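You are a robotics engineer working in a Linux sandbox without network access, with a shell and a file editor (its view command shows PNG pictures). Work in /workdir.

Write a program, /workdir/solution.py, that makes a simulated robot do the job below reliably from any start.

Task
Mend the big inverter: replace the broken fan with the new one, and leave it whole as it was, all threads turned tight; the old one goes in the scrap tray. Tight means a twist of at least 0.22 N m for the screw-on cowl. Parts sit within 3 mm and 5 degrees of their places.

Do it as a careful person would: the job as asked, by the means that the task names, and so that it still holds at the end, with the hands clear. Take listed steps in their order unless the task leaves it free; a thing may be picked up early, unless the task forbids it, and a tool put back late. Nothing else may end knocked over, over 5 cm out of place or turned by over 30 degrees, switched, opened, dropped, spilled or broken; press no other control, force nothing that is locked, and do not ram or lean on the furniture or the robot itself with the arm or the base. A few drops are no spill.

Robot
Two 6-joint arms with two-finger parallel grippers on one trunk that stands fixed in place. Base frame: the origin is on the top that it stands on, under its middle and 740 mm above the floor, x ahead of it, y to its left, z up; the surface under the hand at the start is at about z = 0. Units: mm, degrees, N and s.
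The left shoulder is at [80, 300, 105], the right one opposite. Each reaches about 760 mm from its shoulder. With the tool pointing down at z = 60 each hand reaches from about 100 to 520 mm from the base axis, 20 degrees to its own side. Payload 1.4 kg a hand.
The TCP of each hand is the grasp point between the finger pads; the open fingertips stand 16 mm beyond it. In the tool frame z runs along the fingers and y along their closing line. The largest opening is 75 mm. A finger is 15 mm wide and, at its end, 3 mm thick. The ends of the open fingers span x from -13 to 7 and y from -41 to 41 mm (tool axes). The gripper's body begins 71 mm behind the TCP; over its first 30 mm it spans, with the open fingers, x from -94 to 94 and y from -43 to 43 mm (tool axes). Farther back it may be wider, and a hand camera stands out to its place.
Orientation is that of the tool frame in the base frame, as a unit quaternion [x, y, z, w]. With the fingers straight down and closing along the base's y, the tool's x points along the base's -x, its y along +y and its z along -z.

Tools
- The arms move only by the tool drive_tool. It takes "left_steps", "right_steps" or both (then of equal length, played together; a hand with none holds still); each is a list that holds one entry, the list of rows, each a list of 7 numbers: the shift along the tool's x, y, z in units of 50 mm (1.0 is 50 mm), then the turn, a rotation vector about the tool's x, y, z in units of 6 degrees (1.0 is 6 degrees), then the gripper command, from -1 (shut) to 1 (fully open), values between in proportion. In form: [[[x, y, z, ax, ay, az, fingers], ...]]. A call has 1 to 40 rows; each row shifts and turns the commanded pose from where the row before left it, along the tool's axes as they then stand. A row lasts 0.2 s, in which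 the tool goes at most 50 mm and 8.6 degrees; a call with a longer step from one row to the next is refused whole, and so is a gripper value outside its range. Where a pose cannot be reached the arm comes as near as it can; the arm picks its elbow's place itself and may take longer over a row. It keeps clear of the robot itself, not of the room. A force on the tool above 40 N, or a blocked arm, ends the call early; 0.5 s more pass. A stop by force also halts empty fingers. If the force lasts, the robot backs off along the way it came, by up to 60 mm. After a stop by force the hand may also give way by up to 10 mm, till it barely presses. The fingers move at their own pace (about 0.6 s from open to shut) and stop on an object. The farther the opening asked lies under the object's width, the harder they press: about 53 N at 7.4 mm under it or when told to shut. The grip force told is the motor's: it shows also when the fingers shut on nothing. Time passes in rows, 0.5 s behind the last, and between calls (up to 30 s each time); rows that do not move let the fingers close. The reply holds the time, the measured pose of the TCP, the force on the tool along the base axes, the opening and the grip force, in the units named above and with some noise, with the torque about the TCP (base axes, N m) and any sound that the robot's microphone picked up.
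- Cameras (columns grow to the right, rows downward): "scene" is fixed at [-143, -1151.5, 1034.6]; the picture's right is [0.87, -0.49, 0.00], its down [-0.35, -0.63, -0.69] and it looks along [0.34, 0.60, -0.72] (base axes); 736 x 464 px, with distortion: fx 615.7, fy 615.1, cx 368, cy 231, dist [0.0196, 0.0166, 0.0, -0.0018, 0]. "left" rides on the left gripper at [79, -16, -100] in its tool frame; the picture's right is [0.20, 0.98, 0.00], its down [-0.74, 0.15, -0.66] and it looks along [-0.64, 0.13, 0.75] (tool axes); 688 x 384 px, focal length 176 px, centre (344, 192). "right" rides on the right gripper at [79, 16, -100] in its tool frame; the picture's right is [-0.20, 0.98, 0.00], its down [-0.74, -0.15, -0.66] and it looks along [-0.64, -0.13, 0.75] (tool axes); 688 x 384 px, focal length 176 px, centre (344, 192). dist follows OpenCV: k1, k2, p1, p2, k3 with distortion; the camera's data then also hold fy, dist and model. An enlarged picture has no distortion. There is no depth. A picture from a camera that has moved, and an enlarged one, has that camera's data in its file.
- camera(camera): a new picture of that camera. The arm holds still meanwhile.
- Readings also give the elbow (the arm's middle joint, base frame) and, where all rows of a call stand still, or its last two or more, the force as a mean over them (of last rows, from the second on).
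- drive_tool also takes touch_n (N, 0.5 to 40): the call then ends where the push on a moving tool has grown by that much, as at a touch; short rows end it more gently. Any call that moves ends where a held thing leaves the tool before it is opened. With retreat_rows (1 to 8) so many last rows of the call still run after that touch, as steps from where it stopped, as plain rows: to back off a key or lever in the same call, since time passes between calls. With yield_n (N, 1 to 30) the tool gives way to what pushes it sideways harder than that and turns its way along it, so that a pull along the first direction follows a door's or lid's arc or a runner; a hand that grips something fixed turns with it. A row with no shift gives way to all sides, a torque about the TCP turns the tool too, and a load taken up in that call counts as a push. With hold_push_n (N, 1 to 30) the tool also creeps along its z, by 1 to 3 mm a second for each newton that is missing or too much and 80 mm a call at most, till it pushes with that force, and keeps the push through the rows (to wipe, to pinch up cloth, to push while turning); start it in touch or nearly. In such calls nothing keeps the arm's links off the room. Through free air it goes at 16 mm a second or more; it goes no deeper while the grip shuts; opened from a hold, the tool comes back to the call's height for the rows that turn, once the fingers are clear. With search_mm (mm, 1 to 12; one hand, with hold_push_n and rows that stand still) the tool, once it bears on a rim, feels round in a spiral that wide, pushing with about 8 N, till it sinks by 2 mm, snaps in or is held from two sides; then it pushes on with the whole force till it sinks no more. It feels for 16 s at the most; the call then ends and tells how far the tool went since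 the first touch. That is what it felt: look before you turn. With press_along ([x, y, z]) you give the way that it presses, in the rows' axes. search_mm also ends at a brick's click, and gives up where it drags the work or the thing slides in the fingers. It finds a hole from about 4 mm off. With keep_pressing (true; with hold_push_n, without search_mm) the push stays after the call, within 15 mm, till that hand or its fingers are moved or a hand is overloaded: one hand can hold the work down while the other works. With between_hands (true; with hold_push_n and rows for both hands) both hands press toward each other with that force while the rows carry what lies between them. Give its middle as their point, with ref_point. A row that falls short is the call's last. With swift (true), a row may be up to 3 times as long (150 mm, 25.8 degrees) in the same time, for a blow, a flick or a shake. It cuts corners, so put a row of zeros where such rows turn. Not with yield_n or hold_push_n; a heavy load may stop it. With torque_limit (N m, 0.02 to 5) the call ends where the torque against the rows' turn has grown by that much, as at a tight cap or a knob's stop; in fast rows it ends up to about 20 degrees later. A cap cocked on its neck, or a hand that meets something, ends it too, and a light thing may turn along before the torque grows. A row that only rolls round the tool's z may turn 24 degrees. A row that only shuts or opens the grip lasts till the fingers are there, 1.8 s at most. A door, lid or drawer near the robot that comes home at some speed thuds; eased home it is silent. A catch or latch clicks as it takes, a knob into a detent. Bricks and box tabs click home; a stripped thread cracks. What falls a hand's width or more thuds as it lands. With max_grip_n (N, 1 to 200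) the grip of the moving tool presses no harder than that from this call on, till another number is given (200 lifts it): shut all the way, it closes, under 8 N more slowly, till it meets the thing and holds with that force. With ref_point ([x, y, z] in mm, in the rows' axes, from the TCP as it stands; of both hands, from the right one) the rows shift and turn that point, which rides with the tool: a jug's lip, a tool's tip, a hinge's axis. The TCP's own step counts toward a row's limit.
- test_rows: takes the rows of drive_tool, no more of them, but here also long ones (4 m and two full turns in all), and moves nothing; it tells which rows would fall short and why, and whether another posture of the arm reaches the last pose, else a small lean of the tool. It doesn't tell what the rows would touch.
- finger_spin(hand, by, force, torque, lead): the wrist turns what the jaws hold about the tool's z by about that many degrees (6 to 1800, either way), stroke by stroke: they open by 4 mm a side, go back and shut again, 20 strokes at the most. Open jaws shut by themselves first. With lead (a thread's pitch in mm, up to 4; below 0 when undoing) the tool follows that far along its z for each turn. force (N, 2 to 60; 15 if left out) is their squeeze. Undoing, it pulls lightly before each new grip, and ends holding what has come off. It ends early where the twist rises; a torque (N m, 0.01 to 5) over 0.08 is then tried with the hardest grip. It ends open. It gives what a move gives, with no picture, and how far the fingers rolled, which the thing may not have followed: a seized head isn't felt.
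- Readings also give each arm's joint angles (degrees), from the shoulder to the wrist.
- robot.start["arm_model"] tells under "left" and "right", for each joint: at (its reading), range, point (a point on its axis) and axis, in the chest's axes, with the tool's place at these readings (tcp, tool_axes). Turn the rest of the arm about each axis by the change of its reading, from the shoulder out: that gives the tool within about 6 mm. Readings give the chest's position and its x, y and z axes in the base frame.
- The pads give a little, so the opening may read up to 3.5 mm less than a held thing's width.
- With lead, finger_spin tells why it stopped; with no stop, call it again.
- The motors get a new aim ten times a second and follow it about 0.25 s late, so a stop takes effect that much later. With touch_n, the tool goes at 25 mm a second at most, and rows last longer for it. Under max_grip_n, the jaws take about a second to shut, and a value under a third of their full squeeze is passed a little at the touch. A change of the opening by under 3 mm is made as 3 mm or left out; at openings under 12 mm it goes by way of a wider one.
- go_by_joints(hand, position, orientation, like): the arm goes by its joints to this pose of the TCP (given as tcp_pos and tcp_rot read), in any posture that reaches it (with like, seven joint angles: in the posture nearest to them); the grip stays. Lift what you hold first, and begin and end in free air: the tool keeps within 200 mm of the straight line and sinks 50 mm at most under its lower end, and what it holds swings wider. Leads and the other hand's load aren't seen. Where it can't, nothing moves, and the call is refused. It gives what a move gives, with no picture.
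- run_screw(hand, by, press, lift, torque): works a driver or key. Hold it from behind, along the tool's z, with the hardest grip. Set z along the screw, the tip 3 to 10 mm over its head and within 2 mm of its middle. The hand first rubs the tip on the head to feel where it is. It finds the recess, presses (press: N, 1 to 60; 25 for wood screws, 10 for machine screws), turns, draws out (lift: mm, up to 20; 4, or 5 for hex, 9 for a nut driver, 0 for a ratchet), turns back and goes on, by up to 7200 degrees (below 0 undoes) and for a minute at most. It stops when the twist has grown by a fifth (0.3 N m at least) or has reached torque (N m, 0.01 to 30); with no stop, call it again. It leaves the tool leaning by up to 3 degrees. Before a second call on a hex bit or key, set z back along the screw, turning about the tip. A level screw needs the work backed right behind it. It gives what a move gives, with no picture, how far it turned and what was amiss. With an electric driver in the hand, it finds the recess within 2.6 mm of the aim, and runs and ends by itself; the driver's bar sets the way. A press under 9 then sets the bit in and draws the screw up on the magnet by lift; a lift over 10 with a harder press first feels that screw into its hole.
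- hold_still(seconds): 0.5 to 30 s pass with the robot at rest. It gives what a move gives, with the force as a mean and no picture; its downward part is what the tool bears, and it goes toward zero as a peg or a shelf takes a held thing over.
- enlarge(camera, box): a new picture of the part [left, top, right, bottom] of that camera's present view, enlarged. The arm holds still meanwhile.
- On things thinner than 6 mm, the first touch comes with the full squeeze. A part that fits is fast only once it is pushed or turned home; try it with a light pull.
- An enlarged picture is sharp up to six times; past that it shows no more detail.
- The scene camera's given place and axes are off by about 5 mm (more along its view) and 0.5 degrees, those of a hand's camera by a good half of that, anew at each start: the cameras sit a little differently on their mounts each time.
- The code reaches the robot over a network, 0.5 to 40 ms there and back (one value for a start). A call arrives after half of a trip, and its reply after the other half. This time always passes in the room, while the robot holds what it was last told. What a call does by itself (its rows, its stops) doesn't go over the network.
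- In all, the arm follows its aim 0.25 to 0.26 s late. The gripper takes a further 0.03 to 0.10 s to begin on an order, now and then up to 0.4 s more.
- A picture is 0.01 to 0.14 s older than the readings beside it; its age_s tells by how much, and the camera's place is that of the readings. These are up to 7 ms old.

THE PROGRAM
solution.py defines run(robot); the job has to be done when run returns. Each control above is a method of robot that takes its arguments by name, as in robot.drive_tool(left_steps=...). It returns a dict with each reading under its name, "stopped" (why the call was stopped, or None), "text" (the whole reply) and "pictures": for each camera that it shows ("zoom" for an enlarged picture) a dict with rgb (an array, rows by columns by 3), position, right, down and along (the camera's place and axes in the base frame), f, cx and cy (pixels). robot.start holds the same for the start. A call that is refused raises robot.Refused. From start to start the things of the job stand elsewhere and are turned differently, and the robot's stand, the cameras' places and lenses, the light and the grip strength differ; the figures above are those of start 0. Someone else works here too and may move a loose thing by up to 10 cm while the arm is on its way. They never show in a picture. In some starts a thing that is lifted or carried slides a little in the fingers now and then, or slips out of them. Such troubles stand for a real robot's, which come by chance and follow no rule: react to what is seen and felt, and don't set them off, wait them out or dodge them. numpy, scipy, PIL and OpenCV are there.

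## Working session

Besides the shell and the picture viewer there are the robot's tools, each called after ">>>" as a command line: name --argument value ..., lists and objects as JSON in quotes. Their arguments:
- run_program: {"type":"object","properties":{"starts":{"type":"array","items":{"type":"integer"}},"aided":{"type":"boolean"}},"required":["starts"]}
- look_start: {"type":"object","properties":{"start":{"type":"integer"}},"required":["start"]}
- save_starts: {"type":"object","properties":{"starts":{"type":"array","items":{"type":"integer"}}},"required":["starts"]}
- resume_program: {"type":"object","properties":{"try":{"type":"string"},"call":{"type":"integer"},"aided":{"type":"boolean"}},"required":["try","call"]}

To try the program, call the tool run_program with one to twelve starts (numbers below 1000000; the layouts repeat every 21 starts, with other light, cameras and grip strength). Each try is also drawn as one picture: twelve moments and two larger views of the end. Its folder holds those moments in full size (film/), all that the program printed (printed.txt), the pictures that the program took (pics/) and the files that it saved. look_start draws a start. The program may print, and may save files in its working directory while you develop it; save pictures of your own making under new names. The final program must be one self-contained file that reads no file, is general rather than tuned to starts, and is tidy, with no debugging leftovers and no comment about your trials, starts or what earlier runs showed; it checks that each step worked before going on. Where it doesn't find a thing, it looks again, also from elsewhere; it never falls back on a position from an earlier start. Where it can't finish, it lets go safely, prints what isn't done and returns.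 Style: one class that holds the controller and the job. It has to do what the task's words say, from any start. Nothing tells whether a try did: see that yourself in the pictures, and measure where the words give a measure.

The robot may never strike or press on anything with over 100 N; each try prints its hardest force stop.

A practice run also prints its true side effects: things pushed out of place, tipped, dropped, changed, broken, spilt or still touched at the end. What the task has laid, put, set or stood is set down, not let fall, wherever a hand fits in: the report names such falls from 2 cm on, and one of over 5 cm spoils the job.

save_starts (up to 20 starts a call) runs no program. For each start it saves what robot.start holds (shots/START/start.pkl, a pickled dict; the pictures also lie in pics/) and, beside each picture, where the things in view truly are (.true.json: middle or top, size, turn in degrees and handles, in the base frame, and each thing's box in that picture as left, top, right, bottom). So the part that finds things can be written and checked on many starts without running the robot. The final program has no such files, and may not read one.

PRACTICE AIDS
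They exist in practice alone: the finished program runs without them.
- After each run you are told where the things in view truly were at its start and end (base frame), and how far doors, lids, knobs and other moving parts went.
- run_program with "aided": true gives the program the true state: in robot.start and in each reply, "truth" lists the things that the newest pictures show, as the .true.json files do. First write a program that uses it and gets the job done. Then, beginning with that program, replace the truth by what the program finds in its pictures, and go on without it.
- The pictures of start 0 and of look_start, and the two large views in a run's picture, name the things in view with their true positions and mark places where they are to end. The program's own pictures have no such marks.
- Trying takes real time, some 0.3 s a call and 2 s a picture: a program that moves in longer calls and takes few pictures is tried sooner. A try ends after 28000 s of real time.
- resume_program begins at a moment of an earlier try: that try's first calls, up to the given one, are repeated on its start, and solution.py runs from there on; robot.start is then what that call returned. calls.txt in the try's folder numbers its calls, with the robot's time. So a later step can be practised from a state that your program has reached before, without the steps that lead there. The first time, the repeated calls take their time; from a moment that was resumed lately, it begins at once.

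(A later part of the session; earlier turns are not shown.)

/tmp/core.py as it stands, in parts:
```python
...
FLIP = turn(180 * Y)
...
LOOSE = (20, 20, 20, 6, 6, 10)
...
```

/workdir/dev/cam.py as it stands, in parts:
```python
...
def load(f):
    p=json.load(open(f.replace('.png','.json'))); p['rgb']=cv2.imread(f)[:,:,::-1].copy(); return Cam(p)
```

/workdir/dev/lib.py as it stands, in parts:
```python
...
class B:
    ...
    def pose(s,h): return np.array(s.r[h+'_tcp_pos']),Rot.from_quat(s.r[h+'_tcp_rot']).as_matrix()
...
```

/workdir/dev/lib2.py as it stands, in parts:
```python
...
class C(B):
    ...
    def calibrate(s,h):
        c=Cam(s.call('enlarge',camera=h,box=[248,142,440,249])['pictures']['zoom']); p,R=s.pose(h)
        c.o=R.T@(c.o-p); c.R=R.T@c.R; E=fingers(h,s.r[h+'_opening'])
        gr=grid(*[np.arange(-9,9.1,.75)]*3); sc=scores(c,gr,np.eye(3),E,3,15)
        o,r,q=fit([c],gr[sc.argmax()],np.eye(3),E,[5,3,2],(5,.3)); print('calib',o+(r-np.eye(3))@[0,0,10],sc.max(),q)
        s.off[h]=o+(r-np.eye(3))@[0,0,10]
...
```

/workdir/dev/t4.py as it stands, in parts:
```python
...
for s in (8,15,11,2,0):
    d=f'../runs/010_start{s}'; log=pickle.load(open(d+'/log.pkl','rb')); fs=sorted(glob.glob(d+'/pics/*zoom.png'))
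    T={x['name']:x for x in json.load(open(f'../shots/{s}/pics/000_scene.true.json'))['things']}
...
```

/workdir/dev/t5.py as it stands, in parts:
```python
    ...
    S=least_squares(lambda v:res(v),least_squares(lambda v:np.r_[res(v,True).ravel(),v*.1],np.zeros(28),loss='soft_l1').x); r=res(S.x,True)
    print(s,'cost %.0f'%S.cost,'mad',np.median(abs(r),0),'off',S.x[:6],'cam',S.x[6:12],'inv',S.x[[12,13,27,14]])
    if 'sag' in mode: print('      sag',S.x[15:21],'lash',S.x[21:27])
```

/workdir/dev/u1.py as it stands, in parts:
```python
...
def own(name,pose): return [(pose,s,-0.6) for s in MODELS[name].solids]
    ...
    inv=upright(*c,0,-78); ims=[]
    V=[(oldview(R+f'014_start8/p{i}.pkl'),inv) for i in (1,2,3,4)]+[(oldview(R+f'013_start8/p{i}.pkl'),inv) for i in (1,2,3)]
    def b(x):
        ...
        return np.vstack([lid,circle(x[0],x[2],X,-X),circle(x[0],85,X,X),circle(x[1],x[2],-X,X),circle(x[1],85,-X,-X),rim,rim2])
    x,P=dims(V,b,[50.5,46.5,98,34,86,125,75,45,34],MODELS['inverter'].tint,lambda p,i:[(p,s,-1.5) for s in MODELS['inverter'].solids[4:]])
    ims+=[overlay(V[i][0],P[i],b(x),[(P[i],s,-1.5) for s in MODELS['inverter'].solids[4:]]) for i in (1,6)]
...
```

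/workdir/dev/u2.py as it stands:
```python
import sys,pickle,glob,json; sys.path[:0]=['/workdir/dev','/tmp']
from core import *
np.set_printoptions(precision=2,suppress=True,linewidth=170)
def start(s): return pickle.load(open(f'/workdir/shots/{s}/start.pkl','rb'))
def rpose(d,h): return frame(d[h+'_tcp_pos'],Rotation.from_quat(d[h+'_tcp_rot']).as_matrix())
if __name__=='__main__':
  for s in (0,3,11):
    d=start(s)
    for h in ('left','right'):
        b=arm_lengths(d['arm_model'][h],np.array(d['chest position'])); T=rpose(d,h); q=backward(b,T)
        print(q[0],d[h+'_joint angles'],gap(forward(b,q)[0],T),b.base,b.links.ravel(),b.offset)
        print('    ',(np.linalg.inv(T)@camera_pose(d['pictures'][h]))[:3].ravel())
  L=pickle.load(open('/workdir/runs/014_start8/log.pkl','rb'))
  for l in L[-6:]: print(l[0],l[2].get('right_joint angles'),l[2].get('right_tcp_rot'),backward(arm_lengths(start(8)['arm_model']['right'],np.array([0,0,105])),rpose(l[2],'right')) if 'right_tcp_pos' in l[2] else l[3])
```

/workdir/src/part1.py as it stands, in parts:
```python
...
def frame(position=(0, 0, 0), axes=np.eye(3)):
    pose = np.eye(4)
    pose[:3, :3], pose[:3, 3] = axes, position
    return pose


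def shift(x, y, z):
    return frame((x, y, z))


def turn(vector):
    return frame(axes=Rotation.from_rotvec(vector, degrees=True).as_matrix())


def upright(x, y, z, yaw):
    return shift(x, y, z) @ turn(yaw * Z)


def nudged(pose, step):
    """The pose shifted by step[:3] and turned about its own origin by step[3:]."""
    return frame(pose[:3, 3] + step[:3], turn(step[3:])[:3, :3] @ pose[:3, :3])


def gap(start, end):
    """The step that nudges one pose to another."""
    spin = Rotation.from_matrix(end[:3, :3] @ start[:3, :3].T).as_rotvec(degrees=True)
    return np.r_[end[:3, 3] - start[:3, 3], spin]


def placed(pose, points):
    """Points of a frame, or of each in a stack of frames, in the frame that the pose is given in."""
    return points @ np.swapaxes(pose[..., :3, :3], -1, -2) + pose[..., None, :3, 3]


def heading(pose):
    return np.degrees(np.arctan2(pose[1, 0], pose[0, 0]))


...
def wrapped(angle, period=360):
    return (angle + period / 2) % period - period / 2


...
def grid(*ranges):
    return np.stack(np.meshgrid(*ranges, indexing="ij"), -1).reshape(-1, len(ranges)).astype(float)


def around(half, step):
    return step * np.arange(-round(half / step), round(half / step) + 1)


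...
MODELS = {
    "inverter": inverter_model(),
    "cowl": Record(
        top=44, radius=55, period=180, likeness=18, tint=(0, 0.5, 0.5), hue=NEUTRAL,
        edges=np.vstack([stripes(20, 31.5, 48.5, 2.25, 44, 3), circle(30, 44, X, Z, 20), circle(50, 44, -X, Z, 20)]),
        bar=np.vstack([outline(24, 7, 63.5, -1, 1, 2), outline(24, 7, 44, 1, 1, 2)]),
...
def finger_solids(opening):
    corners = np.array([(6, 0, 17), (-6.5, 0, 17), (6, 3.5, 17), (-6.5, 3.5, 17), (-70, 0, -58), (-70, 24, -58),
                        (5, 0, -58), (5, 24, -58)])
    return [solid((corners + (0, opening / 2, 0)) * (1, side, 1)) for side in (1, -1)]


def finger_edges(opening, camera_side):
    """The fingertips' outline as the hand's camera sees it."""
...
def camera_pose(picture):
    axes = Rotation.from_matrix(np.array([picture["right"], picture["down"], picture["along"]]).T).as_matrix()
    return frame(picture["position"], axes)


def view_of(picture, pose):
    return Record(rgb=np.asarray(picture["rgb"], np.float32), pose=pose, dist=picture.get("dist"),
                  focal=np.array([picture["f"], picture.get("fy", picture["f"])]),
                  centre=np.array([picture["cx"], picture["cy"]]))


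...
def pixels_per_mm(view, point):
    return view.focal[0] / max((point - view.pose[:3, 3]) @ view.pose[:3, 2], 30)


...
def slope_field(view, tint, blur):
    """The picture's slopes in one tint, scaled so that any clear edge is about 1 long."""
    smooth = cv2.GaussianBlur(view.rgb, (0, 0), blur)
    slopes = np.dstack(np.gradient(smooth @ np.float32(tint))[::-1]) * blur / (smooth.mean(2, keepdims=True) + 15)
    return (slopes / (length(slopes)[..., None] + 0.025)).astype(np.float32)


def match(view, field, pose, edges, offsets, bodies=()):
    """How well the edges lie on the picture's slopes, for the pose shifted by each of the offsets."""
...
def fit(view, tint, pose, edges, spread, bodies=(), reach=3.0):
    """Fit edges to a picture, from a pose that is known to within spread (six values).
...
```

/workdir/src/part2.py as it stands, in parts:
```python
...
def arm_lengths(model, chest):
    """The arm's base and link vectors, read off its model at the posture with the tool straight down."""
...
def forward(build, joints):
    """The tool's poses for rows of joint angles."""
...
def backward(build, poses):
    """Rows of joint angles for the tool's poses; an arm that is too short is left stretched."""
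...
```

```bash
cd /workdir; cat > dev/u3.py <<'E'
from u2 import *
for f in sorted(glob.glob('/workdir/runs/0*/log.pkl')):
    L=pickle.load(open(f,'rb'))
    for i,l in enumerate(L):
        if l[0]=='camera' and l[1]['camera']!='scene':
            h=l[1]['camera']; p=l[3][h]
            if h+'_tcp_pos' in l[2]:
                M=np.linalg.inv(rpose(l[2],h))@camera_pose(p); print(f[14:24],h,M[:3,3])
            else: print(f[14:24],'no readings',list(l[2]))
            break
L=pickle.load(open('/workdir/runs/010_start8/log.pkl','rb')); h='right'; b=arm_lengths(start(8)['arm_model'][h],np.array([0,0,105]))
q0=None
for l in L:
    if h+'_tcp_pos' in l[2]: T=rpose(l[2],h); q=backward(b,T)[0]; dq=q-q0 if q0 is not None else q*0; q0=q; F=l[2]['right_force']
    for k,p in l[3].items():
        if l[1].get('camera')==h: M=np.linalg.inv(T)@camera_pose(p); print(M[:3,3],T[:3,:3]@(M[:3,3]-[79,16,-100]),q.round(0),dq.round(0))
for s in range(21):
    d=start(s); print(s,[(np.linalg.inv(rpose(d,h))@camera_pose(d['pictures'][h]))[:3,3] for h in('left','right')])
E
python3 dev/u3.py
```

```text
004_start8 no readings ['stopped', 'text', 'taken', 'truth']
[ 79.92  15.69 -99.31] [-0.43 -0.62 -0.93] [ 28. -14.  98.  79.  90.  -1.] [ 0.  0.  0.  0.  0. -0.]
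[ 79.91  16.81 -99.31] [-0.85 -0.51 -1.  ] [ 37. -16. 100.  80.  92. -35.] [-0. -0.  0.  0. -0. -1.]
[ 79.45  17.72 -99.33] [-1.08 -1.08 -1.12] [ 42. -22. 105.  81.  94. -76.] [-0. -0.  0. -0. -0. -1.]
[ 80.25  16.76 -99.16] [-0.82 -0.87 -1.19] [ 37. -16. 100.  81.  93. -37.] [-0. -0. -0. -0.  0.  1.]
[ 79.77  15.76 -99.32] [-0.38 -0.48 -0.87] [ 28. -14.  97.  80.  90.  -0.] [-0. -0.  0. -0. -0.  1.]
[ 79.16  14.84 -99.14] [-0.24 -0.93 -1.09] [ 20. -16. 100.  80.  88.  37.] [-0. -0.  0. -0. -0.  1.]
[ 78.04  15.1  -99.29] [-0.13 -1.16 -0.94] [ 14. -22. 106.  80.  86.  76.] [-0. -0.  0. -0. -0.  1.]
[ 78.94  14.83 -98.95] [-0.03 -0.97 -1.24] [ 19. -16. 100.  80.  87.  38.] [-0.  0. -0. -0. -0. -1.]
[ 79.78  15.57 -98.98] [-0.22 -0.6  -1.19] [ 28. -14.  97.  81.  90.   0.] [-0. -0.  0. -0.  0. -1.]
[ 80.12  15.5  -99.59] [-0.26 -0.73 -1.03] [ 27. -38.  93.  84.  89.  -2.] [ 0. -0. -0.  0.  0.  0.]
[ 80.12  15.5  -99.59] [-0.26 -0.73 -1.03] [ 27. -38.  93.  84.  89.  -2.] [ 0. -0. -0.  0.  0.  0.]
[ 80.31  15.52 -99.45] [-0.46 -0.79 -1.18] [ 28. -22.  94.  74.  90.   0.] [ 0.  0. -0. -0.  0.  0.]
[ 79.49  15.36 -99.42] [-0.24 -0.47 -0.84] [ 34. -20. 100.  77.  87.  31.] [-0. -0.  0.  0. -0.  1.]
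[ 80.45  16.07 -99.45] [-0.67 -1.04 -0.94] [ 22. -20. 100.  78.  93. -31.] [ 0. -0.  0. -0.  0. -1.]
[ 80.16  15.99 -99.02] [-0.51 -0.93 -1.09] [  1. -25. 107.  84.  94. -47.] [ 0.  0. -0.  0.  0.  0.]
[ 79.74  15.97 -98.73] [-0.2  -0.76 -1.25] [-17. -24. 108.  82.  94. -66.] [-0.  0.  0. -0. -0. -1.]
[ 79.74  15.97 -98.73] [-0.2  -0.76 -1.25] [-17. -24. 108.  82.  94. -66.] [-0.  0.  0. -0. -0. -1.]
[ 78.98  14.86 -99.77] [-0.12 -1.   -0.57] [ 45. -22. 105.  78.  86.  57.] [ 0. -0.  0. -0.  0.  1.]
[ 80.22  16.2  -99.66] [-0.69 -0.6  -0.9 ] [ 32. -17.  97.  70.  91. -16.] [-0. -0.  0. -0. -0. -1.]
[ 80.42  15.37 -99.4 ] [-0.73 -1.13 -0.99] [ 29. -14.  97.  80.  91.  -0.] [ 0.  0. -0.  0.  0.  1.]
0 [array([ 78.57, -16.41, -99.84]), array([ 77.68,  16.32, -99.19])]
1 [array([  78.33,  -16.57, -100.2 ]), array([ 78.28,  17.22, -98.8 ])]
2 [array([  78.33,  -15.97, -100.1 ]), array([ 78.64,  17.34, -98.97])]
3 [array([  78.03,  -16.07, -100.1 ]), array([ 77.86,  16.78, -98.84])]
4 [array([ 78.53, -16.37, -99.84]), array([ 77.38,  16.81, -98.94])]
5 [array([  78.63,  -16.67, -100.1 ]), array([ 77.73,  15.27, -98.83])]
6 [array([ 78.33, -15.97, -99.88]), array([ 79.34,  17.41, -99.28])]
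7 [array([  78.8 ,  -16.43, -100.08]), array([ 78.86,  15.6 , -98.99])]
8 [array([ 79.57, -16.4 , -99.91]), array([ 79.43,  15.15, -98.7 ])]
9 [array([  78.53,  -16.97, -100.16]), array([ 78.15,  15.61, -99.25])]
10 [array([  78.07,  -16.81, -100.06]), array([ 77.53,  15.47, -98.64])]
11 [array([ 78.44, -16.57, -99.89]), array([ 77.87,  16.48, -99.21])]
12 [array([  79.1 ,  -16.22, -100.11]), array([ 79.74,  16.67, -99.16])]
13 [array([ 78.5 , -16.33, -99.91]), array([ 77.64,  16.07, -98.93])]
14 [array([  78.39,  -15.93, -100.43]), array([ 78.35,  17.26, -99.19])]
15 [array([  79.33,  -16.46, -100.15]), array([ 80.06,  15.88, -98.77])]
16 [array([ 79.22, -16.13, -99.76]), array([ 79.13,  15.76, -99.31])]
17 [array([  78.64,  -16.97, -100.04]), array([ 78.26,  15.21, -99.11])]
18 [array([  79.23,  -15.96, -100.11]), array([ 79.84,  16.25, -98.95])]
19 [array([  78.63,  -16.67, -100.  ]), array([ 78.02,  15.46, -99.25])]
20 [array([  78.54,  -16.86, -100.01]), array([ 77.9 ,  15.33, -98.91])]
```

```bash
cd /workdir
cat > dev/u4.py <<'E'
from u2 import *
from u1 import overlay,own
import json,re
def pics(run,h,s):
    d=start(s); mount=np.linalg.inv(rpose(d,h))@camera_pose(d['pictures'][h])
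    L=pickle.load(open(f'/workdir/runs/{run}/log.pkl','rb')); fs=sorted(f for f in glob.glob(f'/workdir/runs/{run}/pics/*.png') if not f.split('/')[-1].startswith('000')); out=[]
    J=[json.load(open(f[:-4]+'.json')) for f in fs]
    for l in L:
        if h+'_tcp_pos' in l[2]: T=rpose(l[2],h); o=l[2][h+'_opening']
        for k,p in l[3].items():
            if l[1].get('camera')==h:
                f=[f for f,j in zip(fs,J) if np.allclose(j['position'],p['position']) and abs(j['cx']-p['cx'])<.01 and j['age_s']==p['age_s']][0]
                out.append((frame(T[:3,3],camera_pose(p)[:3,:3]@mount[:3,:3].T),dict(p,rgb=cv2.imread(f)[:,:,::-1]),o,l[1].get('box')))
    return arm_lengths(d['arm_model'][h],np.array(d['chest position'])),mount,out
def coarse(v,m,pose,half,step,yaws,zs=(0,),B=()):
    F=slope_field(v,m.tint,max(1,.6*step*pixels_per_mm(v,pose[:3,3]+m.top*Z))); off=grid(around(half,step),around(half,step),zs); best=(-1,None)
    for y in yaws:
        p=pose@turn(y*Z); sc=match(v,F,p,m.edges,off,B)
        if sc.max()>best[0]: best=(sc.max(),shift(*off[sc.argmax()])@p)
    return best
def true(b,e,T): return shift(*e[6:9])@forward(b,backward(b,T)+e[:6])[0]
def solve(b,obs,marks,fing,T0,sig=(.4,.25)):
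    def res(w,raw=False):
        e=w[:15]; o=[]
        for T,mount,rel,k,z in obs:
            P=true(b,e,T)@nudged(mount,e[9:15])@rel; o.append(gap(upright(w[15+3*k],w[16+3*k],z,w[17+3*k]),P))
        o=np.array(o)
        if raw: return o
        o=o/np.repeat(sig,3); o=(o/(1+o**2/6)**.25).ravel()
        fr=[] if fing is None else (placed(nudged(mount,e[9:15])@np.linalg.inv(mount),fing[None])[0]-[0,0,10])/.7
        return np.r_[o,e[:6]/[1,1,1,4,4,4],(true(b,e,T0)[:3,3]-T0[:3,3])/5,e[9:12]/5,e[12:15]/.35,fr]
    S=least_squares(res,np.r_[np.zeros(15),np.ravel(marks)]); return S.x,res(S.x,True)
if __name__=='__main__':
  import time
  for s,h,c in ((8,'right',(252,-197,-77)),(15,'right',(420,-344,-94)),(11,'left',(403,276,-89)),(2,'right',(362,-200,-58)),(0,'right',(267,-353,-123))):
    b,mount,P=pics(f'010_start{s}',h,s); m=MODELS['cowl']; obs=[]; fs=[]; bars=[]
    for T,p,o,box in P:
        if box==[248,142,440,249]:
            v=view_of(p,mount); E=finger_edges(o,np.sign(mount[1,3])); off=grid(*[around(10,1)]*3)
            sc=match(v,slope_field(v,(1,0,0),3),np.eye(4),E,off); q,g,n=fit(v,(1,0,0),shift(*off[sc.argmax()]),E,(5,5,5,.3,.3,.3),reach=1)
            print('  fingers',placed(q,np.array([[0,0,10.]]))[0]-[0,0,10],sc.max().round(2),round(g,2),n); fs.append(placed(q,np.array([[0,0,10.]]))[0]); continue
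        v=view_of(p,T@mount); t=time.time()
        sc,p0=coarse(v,m,upright(c[0],c[1],86,c[2]),30,2,(-9,-4.5,0,4.5),(-10,0,10))
        q,g,n=fit(v,m.tint,p0,m.edges,LOOSE,[],2); q=q@turn(18*round(wrapped(c[2]-heading(q))/18)*Z)
        F=slope_field(v,(.33,.33,.33),1.5); bs=[match(v,F,q@turn(18*k*Z),m.bar,grid(*[[0]]*3))[0] for k in range(10)]; bars.append((round(bs[0],2),round(max(bs[1:]),2)))
        if g>.6: obs.append((T,mount,np.linalg.inv(T@mount)@q,0,86))
        else: print('   bad',round(sc,2),round(g,2),n)
    print(s,'t',round(time.time()-t,2),round(sc,2),round(g,2),n,np.array(bars).T)
    T0=rpose(start(s),h); marks=[c]
    for name,oo,fg in (('all',obs,None),('all+f',obs,np.mean(fs,0) if fs else None),('6+f',[obs[i] for i in (0,2,6,9,10,-1)],np.mean(fs,0) if fs else None)):
        x,r=solve(b,oo,marks,fg,T0); 
        rr=np.array([gap(upright(x[15],x[16],86,x[17]),true(b,x[:15],T)@nudged(mount,x[9:15])@rel) for T,_,rel,_,_ in obs])
        print('  ',name,x[:6],x[6:9],'tip',placed(mount@np.linalg.inv(nudged(mount,x[9:15])),np.array([[0,0,10.]]))[0]-[0,0,10],x[12:15],x[15:],'rms',np.sqrt((rr**2).mean(0)))
    if s==8:
        x,r=solve(b,obs,marks,np.mean(fs,0) if fs else None,T0); m=MODELS['inverter']
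        for run,idx in (('013_start8',(-3,-2,-1)),('014_start8',(0,3,4,5,6))):
            P=pics(run,h,8)[2]
            for i in idx:
                T,p,o,box=P[i]; v=view_of(p,true(b,x[:15],T)@nudged(mount,x[9:15])); p0=upright(x[15],x[16],0,x[17]-1)
                q,g,n=fit(v,m.tint,p0,m.edges,LOOSE,own('inverter',p0),4); print('     inv',gap(p0@shift(0,0,85),q@shift(0,0,85)),round(g,2),n,round(heading(T@FLIP)))
E
python3 dev/u4.py
```

```text
  fingers [-6.69 -1.97  3.01] 0.84 0.84 47
   bad 0.37 0.53 85
   bad 0.3 0.36 57
  fingers [ -1.54   2.74 -10.25] 0.39 0.3 17
8 t 0.18 0.59 0.81 129 [[0.68 0.57 0.18 0.58 0.66 0.63 0.64 0.59 0.67 0.68 0.62 0.59 0.55 0.37 0.03 0.01 0.62 0.69]
 [0.19 0.19 0.19 0.18 0.19 0.25 0.24 0.24 0.15 0.19 0.14 0.27 0.18 0.35 0.07 0.03 0.16 0.16]]
   all [-0.03 -0.64  0.86 -3.95 -1.51  1.9 ] [-13.17  -5.7    1.63] tip [-4.73 -1.87  5.64] [ 0.2   0.05 -0.  ] [ 252.39 -199.87  -76.9 ] rms [0.23 0.6  0.55 0.23 0.17 0.16]
   all+f [-0.03 -0.76 -0.77 -2.17 -1.5   2.19] [-11.63  -5.87   1.97] tip [-4.32 -1.44 -2.39] [ 0.16  0.02 -0.34] [ 253.72 -200.16  -76.84] rms [0.46 0.62 0.73 0.24 0.17 0.16]
   6+f [-0.02  0.   -1.06 -2.77 -1.7   1.79] [-15.61  -6.22   3.78] tip [-5.22 -1.25 -3.13] [-0.01  0.15 -0.3 ] [ 253.49 -198.09  -76.44] rms [0.65 1.14 0.44 0.31 0.21 0.18]
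     inv [ 1.25 -0.13  1.49 -0.36  0.06  0.36] 0.97 112 30
     inv [-0.56 -2.7   0.77 -0.48  0.59  0.08] 0.81 112 -46
     inv [-1.67  1.15  1.1  -0.15  0.3   1.32] 0.84 118 100
     inv [-0.45  1.98  1.56 -0.37  0.59  0.82] 0.73 99 105
     inv [ 0.63  0.38  1.28 -0.22  0.26  0.43] 0.98 90 29
     inv [-1.01 -1.62  0.03 -0.3   0.69  0.03] 0.86 94 -74
     inv [-0.74  1.34  1.09  0.    0.11  1.24] 0.75 80 102
     inv [-1.51  0.26  0.99 -0.11  0.16  0.82] 0.82 99 105
  fingers [-0.72 -2.14  5.8 ] 0.68 0.82 46
  fingers [-0.6  -2.13  5.72] 0.85 0.88 49
   bad 0.45 0.6 96
  fingers [-0.63 -2.12  5.72] 0.65 0.77 43
   bad 0.29 0.46 73
15 t 0.16 0.84 0.85 136 [[ 0.71  0.69  0.54  0.57  0.71  0.54  0.29  0.53  0.71  0.51  0.62  0.66  0.63  0.47  0.65 -0.    0.66  0.71]
 [ 0.21  0.12  0.21  0.18  0.15  0.18  0.08  0.15  0.17  0.22  0.17  0.14  0.26  0.24  0.36  0.08  0.17  0.21]]
   all [-0.02 -0.91 -0.36  0.94  1.1   4.35] [ 4.15 -4.13 -5.29] tip [ 0.98 -1.85  5.52] [-0.12 -0.18  0.02] [ 420.81 -348.04  -93.89] rms [0.25 0.78 0.44 0.17 0.08 0.18]
   all+f [-0.01 -0.87 -0.2   0.75  1.09  4.31] [ 4.02 -3.96 -4.55] tip [ 0.73 -1.89  5.78] [-0.11 -0.21  0.06] [ 420.92 -347.83  -93.89] rms [0.24 0.79 0.43 0.18 0.08 0.18]
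   6+f [ 0.   -0.67  0.34 -0.03  1.19  4.66] [ 3.57 -3.13 -1.24] tip [ 0.14 -1.73  5.79] [-0.07 -0.1   0.1 ] [ 422.39 -347.35  -94.27] rms [0.42 1.01 0.42 0.17 0.11 0.18]
  fingers [-0.94 -2.18 -0.54] 0.77 0.8 45
  fingers [-0.82 -2.32 -0.47] 0.82 0.84 47
   bad 0.15 0.19 31
  fingers [-9.93 -4.66 10.72] 0.48 0.29 16
   bad 0.12 0.23 37
  fingers [-0.78 -2.26 -0.32] 0.84 0.86 48
   bad 0.25 0.39 63
11 t 0.16 0.78 0.89 143 [[ 0.68  0.48  0.2   0.53  0.68  0.51  0.46  0.52  0.68  0.69  0.69  0.61  0.67  0.43 -0.03 -0.13  0.03  0.59  0.68]
 [ 0.19  0.2   0.22  0.19  0.18  0.2   0.16  0.19  0.15  0.27  0.21  0.11  0.23  0.21  0.07  0.03  0.14  0.13  0.19]]
   all [-0.04 -0.34 -0.02 -0.68  0.58  2.17] [-3.03 -3.08 -1.3 ] tip [ 0.4  -2.62  1.12] [-0.15  0.12 -0.01] [403.04 272.2  -89.43] rms [0.22 0.88 0.27 0.14 0.13 0.18]
   all+f [-0.03 -0.22  0.37 -1.16  0.59  2.16] [-3.26 -3.49  0.05] tip [-0.12 -2.66  2.28] [-0.15  0.06  0.03] [403.24 271.84 -89.45] rms [0.24 0.92 0.26 0.15 0.13 0.18]
   6+f [-0.   -0.09  0.59 -1.53  0.32  1.27] [-2.84 -3.88  1.56] tip [-0.65 -2.97  2.36] [-0.19  0.05 -0.04] [404.6  272.37 -88.39] rms [0.56 1.26 0.23 0.23 0.13 0.18]
  fingers [ 6.39  2.12 -2.85] 0.62 0.71 40
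  fingers [ 6.43  1.99 -2.67] 0.84 0.91 51
   bad 0.29 0.28 44
   bad 0.26 0.28 45
  fingers [ 6.45  1.96 -2.55] 0.68 0.75 42
   bad 0.22 0.26 41
2 t 0.14 0.79 0.83 133 [[ 0.51  0.67  0.54  0.67  0.54  0.58  0.47  0.58  0.52  0.46  0.54  0.53  0.59  0.5  -0.01  0.33 -0.02  0.6   0.57]
 [ 0.19  0.17  0.11  0.19  0.16  0.13  0.05  0.12  0.17  0.22  0.17  0.07  0.27  0.2   0.03  0.26  0.02  0.13  0.18]]
   all [-0.01 -0.41 -0.24 -0.02  0.14 -1.22] [-0.79  1.43 -3.09] tip [ 7.36  1.93 -0.54] [ 0.04 -0.24 -0.  ] [ 362.75 -200.89  -58.11] rms [0.33 0.55 0.29 0.21 0.13 0.16]
   all+f [-0.02 -0.4  -0.73  0.47  0.15 -1.2 ] [-0.63  1.49 -3.36] tip [ 7.32  1.95 -2.3 ] [ 0.04 -0.26 -0.01] [ 362.77 -200.97  -58.13] rms [0.33 0.55 0.29 0.21 0.13 0.16]
   6+f [-0.   -0.26 -0.5   0.02  0.07 -1.3 ] [-1.71  1.21 -1.65] tip [ 7.01  1.97 -2.47] [ 0.06 -0.12 -0.01] [ 362.81 -200.49  -58.  ] rms [0.39 0.72 0.27 0.2  0.14 0.16]
  fingers [-0.27 -1.48 -3.13] 0.82 0.84 47
  fingers [-0.29 -1.55 -3.14] 0.65 0.79 44
   bad 0.43 0.54 87
  fingers [-0.35 -1.54 -3.34] 0.61 0.79 44
   bad 0.43 0.41 65
0 t 0.14 0.74 0.92 147 [[ 0.71  0.64  0.05  0.64  0.71  0.52  0.29  0.52  0.7   0.61  0.66  0.53  0.61  0.3  -0.05  0.53  0.71]
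 [ 0.23  0.3   0.23  0.3   0.25  0.2   0.1   0.24  0.24  0.24  0.15  0.26  0.32  0.22  0.14  0.19  0.21]]
   all [ 0.27 -0.89  1.72 -5.45  0.16  0.25] [-14.93  -4.     4.25] tip [ 1.13 -0.74 -0.23] [-0.2  -0.43 -0.  ] [ 269.65 -354.71 -122.79] rms [2.45 1.22 2.33 0.18 0.16 0.16]
   all+f [ 0.27 -0.76  1.05 -4.88  0.15  0.12] [-15.36  -4.04   4.22] tip [ 0.98 -0.9  -2.74] [-0.19 -0.47  0.11] [ 269.68 -354.79 -122.78] rms [2.5  1.24 2.33 0.18 0.16 0.16]
   6+f [ 0.31 -0.72  1.25 -5.11  0.15  0.07] [-15.48  -4.17   5.46] tip [ 0.63 -0.99 -3.02] [-0.1  -0.51  0.09] [ 269.9  -354.93 -122.72] rms [2.37 1.17 2.38 0.22 0.17 0.16]
```

```bash
cd /workdir; cat > dev/u5.py <<'E'
from u4 import *
import os
def hist(run,h,b):
    L=pickle.load(open(f'/workdir/runs/{run}/log.pkl','rb')); Q=[]; out=[]
    for l in L:
        if h+'_tcp_pos' in l[2]: Q.append(backward(b,rpose(l[2],h))[0])
        for k,p in l[3].items():
            if l[1].get('camera')==h: out.append(np.array(Q))
    return out
def play(Q,B=.15):
    s=np.zeros(6)
    for d in np.diff(Q,axis=0): s=np.clip(s+d/B,-1,1)
    return s
if not os.path.exists('/tmp/obs.pkl'):
  D={}
  for s,h,c in ((8,'right',(252,-197,-77)),(15,'right',(420,-344,-94)),(11,'left',(403,276,-89)),(2,'right',(362,-200,-58)),(0,'right',(267,-353,-123))):
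    b,mount,P=pics(f'010_start{s}',h,s); H=hist(f'010_start{s}',h,b); m=MODELS['cowl']; obs=[]; fs=[]
    for (T,p,o,box),Q in zip(P,H):
        if box==[248,142,440,249]:
            v=view_of(p,mount); E=finger_edges(o,np.sign(mount[1,3])); off=grid(*[around(10,1)]*3)
            sc=match(v,slope_field(v,(1,0,0),3),np.eye(4),E,off); q,g,n=fit(v,(1,0,0),shift(*off[sc.argmax()]),E,(5,5,5,.3,.3,.3),reach=1)
            if g>.6: fs.append(placed(q,np.array([[0,0,10.]]))[0])
            continue
        v=view_of(p,T@mount); B=[(T@shift(*(np.mean(fs,0)-[0,0,10] if fs else np.zeros(3))),f,1) for f in finger_solids(o)]
        sc,p0=coarse(v,m,upright(c[0],c[1],86,c[2]),30,2,(-9,-4.5,0,4.5),(-10,0,10),B)
        q,g,n=fit(v,m.tint,p0,m.edges,LOOSE,B+own('cowl',p0)[1:],2); q=q@turn(18*round(wrapped(c[2]-heading(q))/18)*Z)
        if g>.75: obs.append((T,np.linalg.inv(T@mount)@q,Q,86,0))
    if s==8:
        m=MODELS['inverter']; e=np.r_[-0.03,-0.64,0.86,-3.95,-1.51,1.9,-13.17,-5.7,1.63,4.7,1.9,-5.6,0,0,0]
        for run,idx in (('013_start8',(-3,-2,-1)),('014_start8',(0,3,4,5,6))):
            P=pics(run,h,8)[2]; H=hist(run,h,b)
            for i in idx:
                T,p,o,box=P[i]; v=view_of(p,true(b,e,T)@nudged(mount,e[9:15])); p0=upright(252.4,-199.9,0,-78)
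                q,g,n=fit(v,m.tint,p0,m.edges,LOOSE,own('inverter',p0),4); obs.append((T,np.linalg.inv(v.pose)@q@shift(0,0,86),H[i],86,1))
    D[s]=(b,mount,obs,np.mean(fs,0),rpose(start(s),h),c)
  pickle.dump(D,open('/tmp/obs.pkl','wb'))
D=pickle.load(open('/tmp/obs.pkl','rb'))
for mode in sys.argv[1:]:
  print(mode)
  for s,(b,mount,obs,fing,T0,c) in D.items():
    S=[play(o[2]) for o in obs]
    def res(w,raw=False):
        e=w[:15]; o=[]
        for (T,rel,Q,z,k),st in zip(obs,S):
            q=backward(b,T)[0]; d=e[:6].copy()
            if 'lash' in mode: d=d-w[19:25]*st
            if 'sag' in mode: d[4]+=w[25]*np.sin(np.radians(q[5])); d[3]+=w[26]*np.cos(np.radians(q[5]))+w[27]*(q[1:4].sum()-180)/10
            P=shift(*e[6:9])@forward(b,q+d)[0]@nudged(mount,e[9:15])@rel; o.append(gap(upright(w[15],w[16],z,w[17+k])@shift(0,0,44-44*k),P@shift(0,0,44-44*k)))
        o=np.array(o)
        if raw: return o
        o=o/np.repeat((.4,.2),3); o=(o/(1+o**2/6)**.25).ravel()
        fr=(placed(nudged(mount,e[9:15])@np.linalg.inv(mount),fing[None])[0]-[0,0,10])/(50 if 'nof' in mode else .7)
        return np.r_[o,e[:6]/[1,1,1,4,4,4],(true(b,e,T0)[:3,3]-T0[:3,3])/5,e[9:12]/5,e[12:15]/.35,fr,w[19:]/.5]
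    R=least_squares(res,np.r_[np.zeros(15),c,c[2],np.zeros(9)]); x=R.x; r=res(x,True)
    print(s,len(obs),'cost %.0f'%R.cost,'rms',np.sqrt((r**2).mean(0)),x[:6],'tip-f',placed(mount@np.linalg.inv(nudged(mount,x[9:15])),np.array([[0,0,10.]]))[0]-fing,'rot',x[12:15],x[19:25] if 'lash' in mode else '',x[25:] if 'sag' in mode else '')
    if s==8 and mode=='lashsag': print(r[-8:])
E
python3 dev/u5.py plain lash lashsag lashsagnof
```

```text
plain
8 26 cost 116 rms [0.55 0.78 0.47 0.26 0.23 0.28] [-0.18 -0.3   0.4  -3.98 -1.6   1.85] tip-f [0.97 0.2  0.79] rot [0.22 0.11 0.04]  
15 18 cost 82 rms [0.55 1.22 0.45 0.39 0.09 0.18] [-0.08 -0.68 -0.32  0.74  1.02  4.15] tip-f [1.31 0.24 0.06] rot [-0.18 -0.27  0.06]  
11 18 cost 67 rms [0.39 0.87 0.39 0.27 0.19 0.18] [ 0.03 -0.57 -0.27 -0.18  0.55  2.21] tip-f [ 1.4  -0.3   0.11] rot [-0.16  0.1  -0.06]  
2 17 cost 44 rms [0.29 0.5  0.5  0.18 0.14 0.18] [-0.01 -0.83 -0.43  0.62  0.17 -1.08] tip-f [1.2  0.03 0.2 ] rot [ 0.03 -0.23  0.01]  
0 17 cost 38 rms [0.19 0.5  0.52 0.18 0.15 0.16] [ 0.01 -0.33  0.04 -4.34  0.18  0.09] tip-f [1.31 0.57 0.39] rot [-0.21 -0.42  0.1 ]  
lash
8 26 cost 68 rms [0.31 0.42 0.37 0.26 0.22 0.17] [-0.03 -0.11  0.18 -4.01 -1.58  1.85] tip-f [0.93 0.15 0.42] rot [0.21 0.19 0.03] [ 0.22 -0.01  0.01  0.04  0.15  0.12] 
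15 18 cost 51 rms [0.53 0.95 0.41 0.37 0.05 0.08] [-0.08 -0.36 -0.13  0.13  1.02  4.12] tip-f [0.86 0.26 0.11] rot [-0.15 -0.14  0.06] [0.16 0.04 0.02 0.03 0.13 0.12] 
11 18 cost 42 rms [0.41 0.56 0.3  0.27 0.18 0.1 ] [ 0.09 -0.39 -0.01 -0.68  0.52  2.17] tip-f [ 1.39 -0.28  0.14] rot [-0.15  0.19 -0.06] [0.15 0.02 0.04 0.01 0.06 0.05] 
2 17 cost 28 rms [0.2  0.4  0.4  0.15 0.15 0.1 ] [ 0.01 -0.53 -0.24  0.03  0.14 -1.17] tip-f [0.8  0.02 0.17] rot [ 0.04 -0.09  0.  ] [0.15 0.02 0.03 0.01 0.17 0.07] 
0 17 cost 31 rms [0.25 0.52 0.41 0.15 0.12 0.08] [ 0.04 -0.16 -0.04 -4.47  0.18  0.11] tip-f [1.13 0.5  0.14] rot [-0.22 -0.35  0.09] [ 0.11 -0.02 -0.01  0.03  0.07  0.04] 
lashsag
8 26 cost 66 rms [0.31 0.43 0.37 0.25 0.21 0.17] [-0.05 -0.21  0.55 -4.37 -1.57  1.82] tip-f [0.56 0.18 0.15] rot [0.19 0.29 0.03] [ 0.22 -0.01  0.01  0.04  0.15  0.12] [ 0.13 -0.05 -0.04]
[[ 0.16  0.52 -0.   -0.18  0.06 -0.02]
 [-0.16 -0.37  0.24 -0.14  0.41 -0.3 ]
 [-0.3   0.65  0.37  0.11  0.05  0.19]
 [-0.48 -0.04  0.87 -0.21  0.38 -0.05]
 [ 0.4   0.18 -0.28 -0.28  0.06  0.04]
 [ 0.17 -0.52 -0.07 -0.08  0.35 -0.33]
 [ 0.19 -0.1   0.12  0.05 -0.04  0.15]
 [-0.32  0.53  0.4  -0.08 -0.11  0.21]]
15 18 cost 50 rms [0.5  0.97 0.41 0.37 0.05 0.08] [-0.09 -0.42  0.05 -0.05  1.02  4.11] tip-f [ 0.28  0.29 -0.05] rot [-0.14  0.02  0.07] [0.16 0.04 0.01 0.02 0.11 0.12] [ 0.21 -0.16 -0.03]
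11 18 cost 41 rms [0.41 0.55 0.31 0.27 0.18 0.1 ] [ 0.09 -0.42 -0.   -0.68  0.52  2.17] tip-f [ 0.94 -0.26  0.11] rot [-0.15  0.32 -0.06] [0.15 0.02 0.04 0.01 0.05 0.05] [ 0.15 -0.14 -0.01]
2 17 cost 27 rms [0.19 0.37 0.4  0.15 0.15 0.1 ] [-0.   -0.54 -0.49  0.33  0.14 -1.16] tip-f [0.44 0.02 0.29] rot [0.04 0.04 0.01] [0.15 0.02 0.03 0.02 0.16 0.07] [ 0.14 -0.11  0.03]
0 17 cost 27 rms [0.25 0.49 0.37 0.15 0.11 0.09] [ 0.03 -0.11 -0.65 -3.91  0.2   0.15] tip-f [0.17 0.48 0.22] rot [-0.22 -0.03  0.09] [ 0.1  -0.03 -0.02  0.05  0.05  0.04] [ 0.36 -0.15  0.07]
lashsagnof
8 26 cost 66 rms [0.31 0.43 0.38 0.24 0.22 0.17] [-0.05 -0.18  0.65 -4.47 -1.57  1.85] tip-f [1.19 0.19 0.66] rot [ 0.19  0.11 -0.  ] [ 0.22 -0.    0.01  0.04  0.15  0.12] [-0.06  0.1  -0.04]
15 18 cost 50 rms [0.5  0.97 0.41 0.37 0.05 0.08] [-0.09 -0.43 -0.01  0.01  1.02  4.17] tip-f [ 0.68  0.32 -0.68] rot [-0.16 -0.08  0.02] [0.16 0.03 0.01 0.02 0.11 0.12] [ 0.1  -0.07 -0.04]
11 18 cost 39 rms [0.4  0.55 0.28 0.28 0.18 0.1 ] [ 0.1  -0.36  0.01 -0.71  0.51  2.11] tip-f [ 2.28 -0.36  0.54] rot [-0.16 -0.02 -0.01] [0.15 0.02 0.04 0.01 0.05 0.05] [-0.25  0.18  0.  ]
2 17 cost 26 rms [0.18 0.35 0.37 0.16 0.16 0.1 ] [-0.01 -0.46 -0.37  0.22  0.13 -1.17] tip-f [0.93 0.04 2.7 ] rot [ 0.04 -0.08  0.  ] [0.14 0.03 0.03 0.02 0.16 0.07] [-0.02  0.01  0.08]
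0 17 cost 27 rms [0.24 0.48 0.37 0.15 0.11 0.09] [ 0.03 -0.03 -0.51 -4.07  0.2   0.24] tip-f [0.23 0.6  2.09] rot [-0.23 -0.05 -0.  ] [ 0.1  -0.02 -0.02  0.04  0.05  0.04] [ 0.32 -0.14  0.1 ]
```

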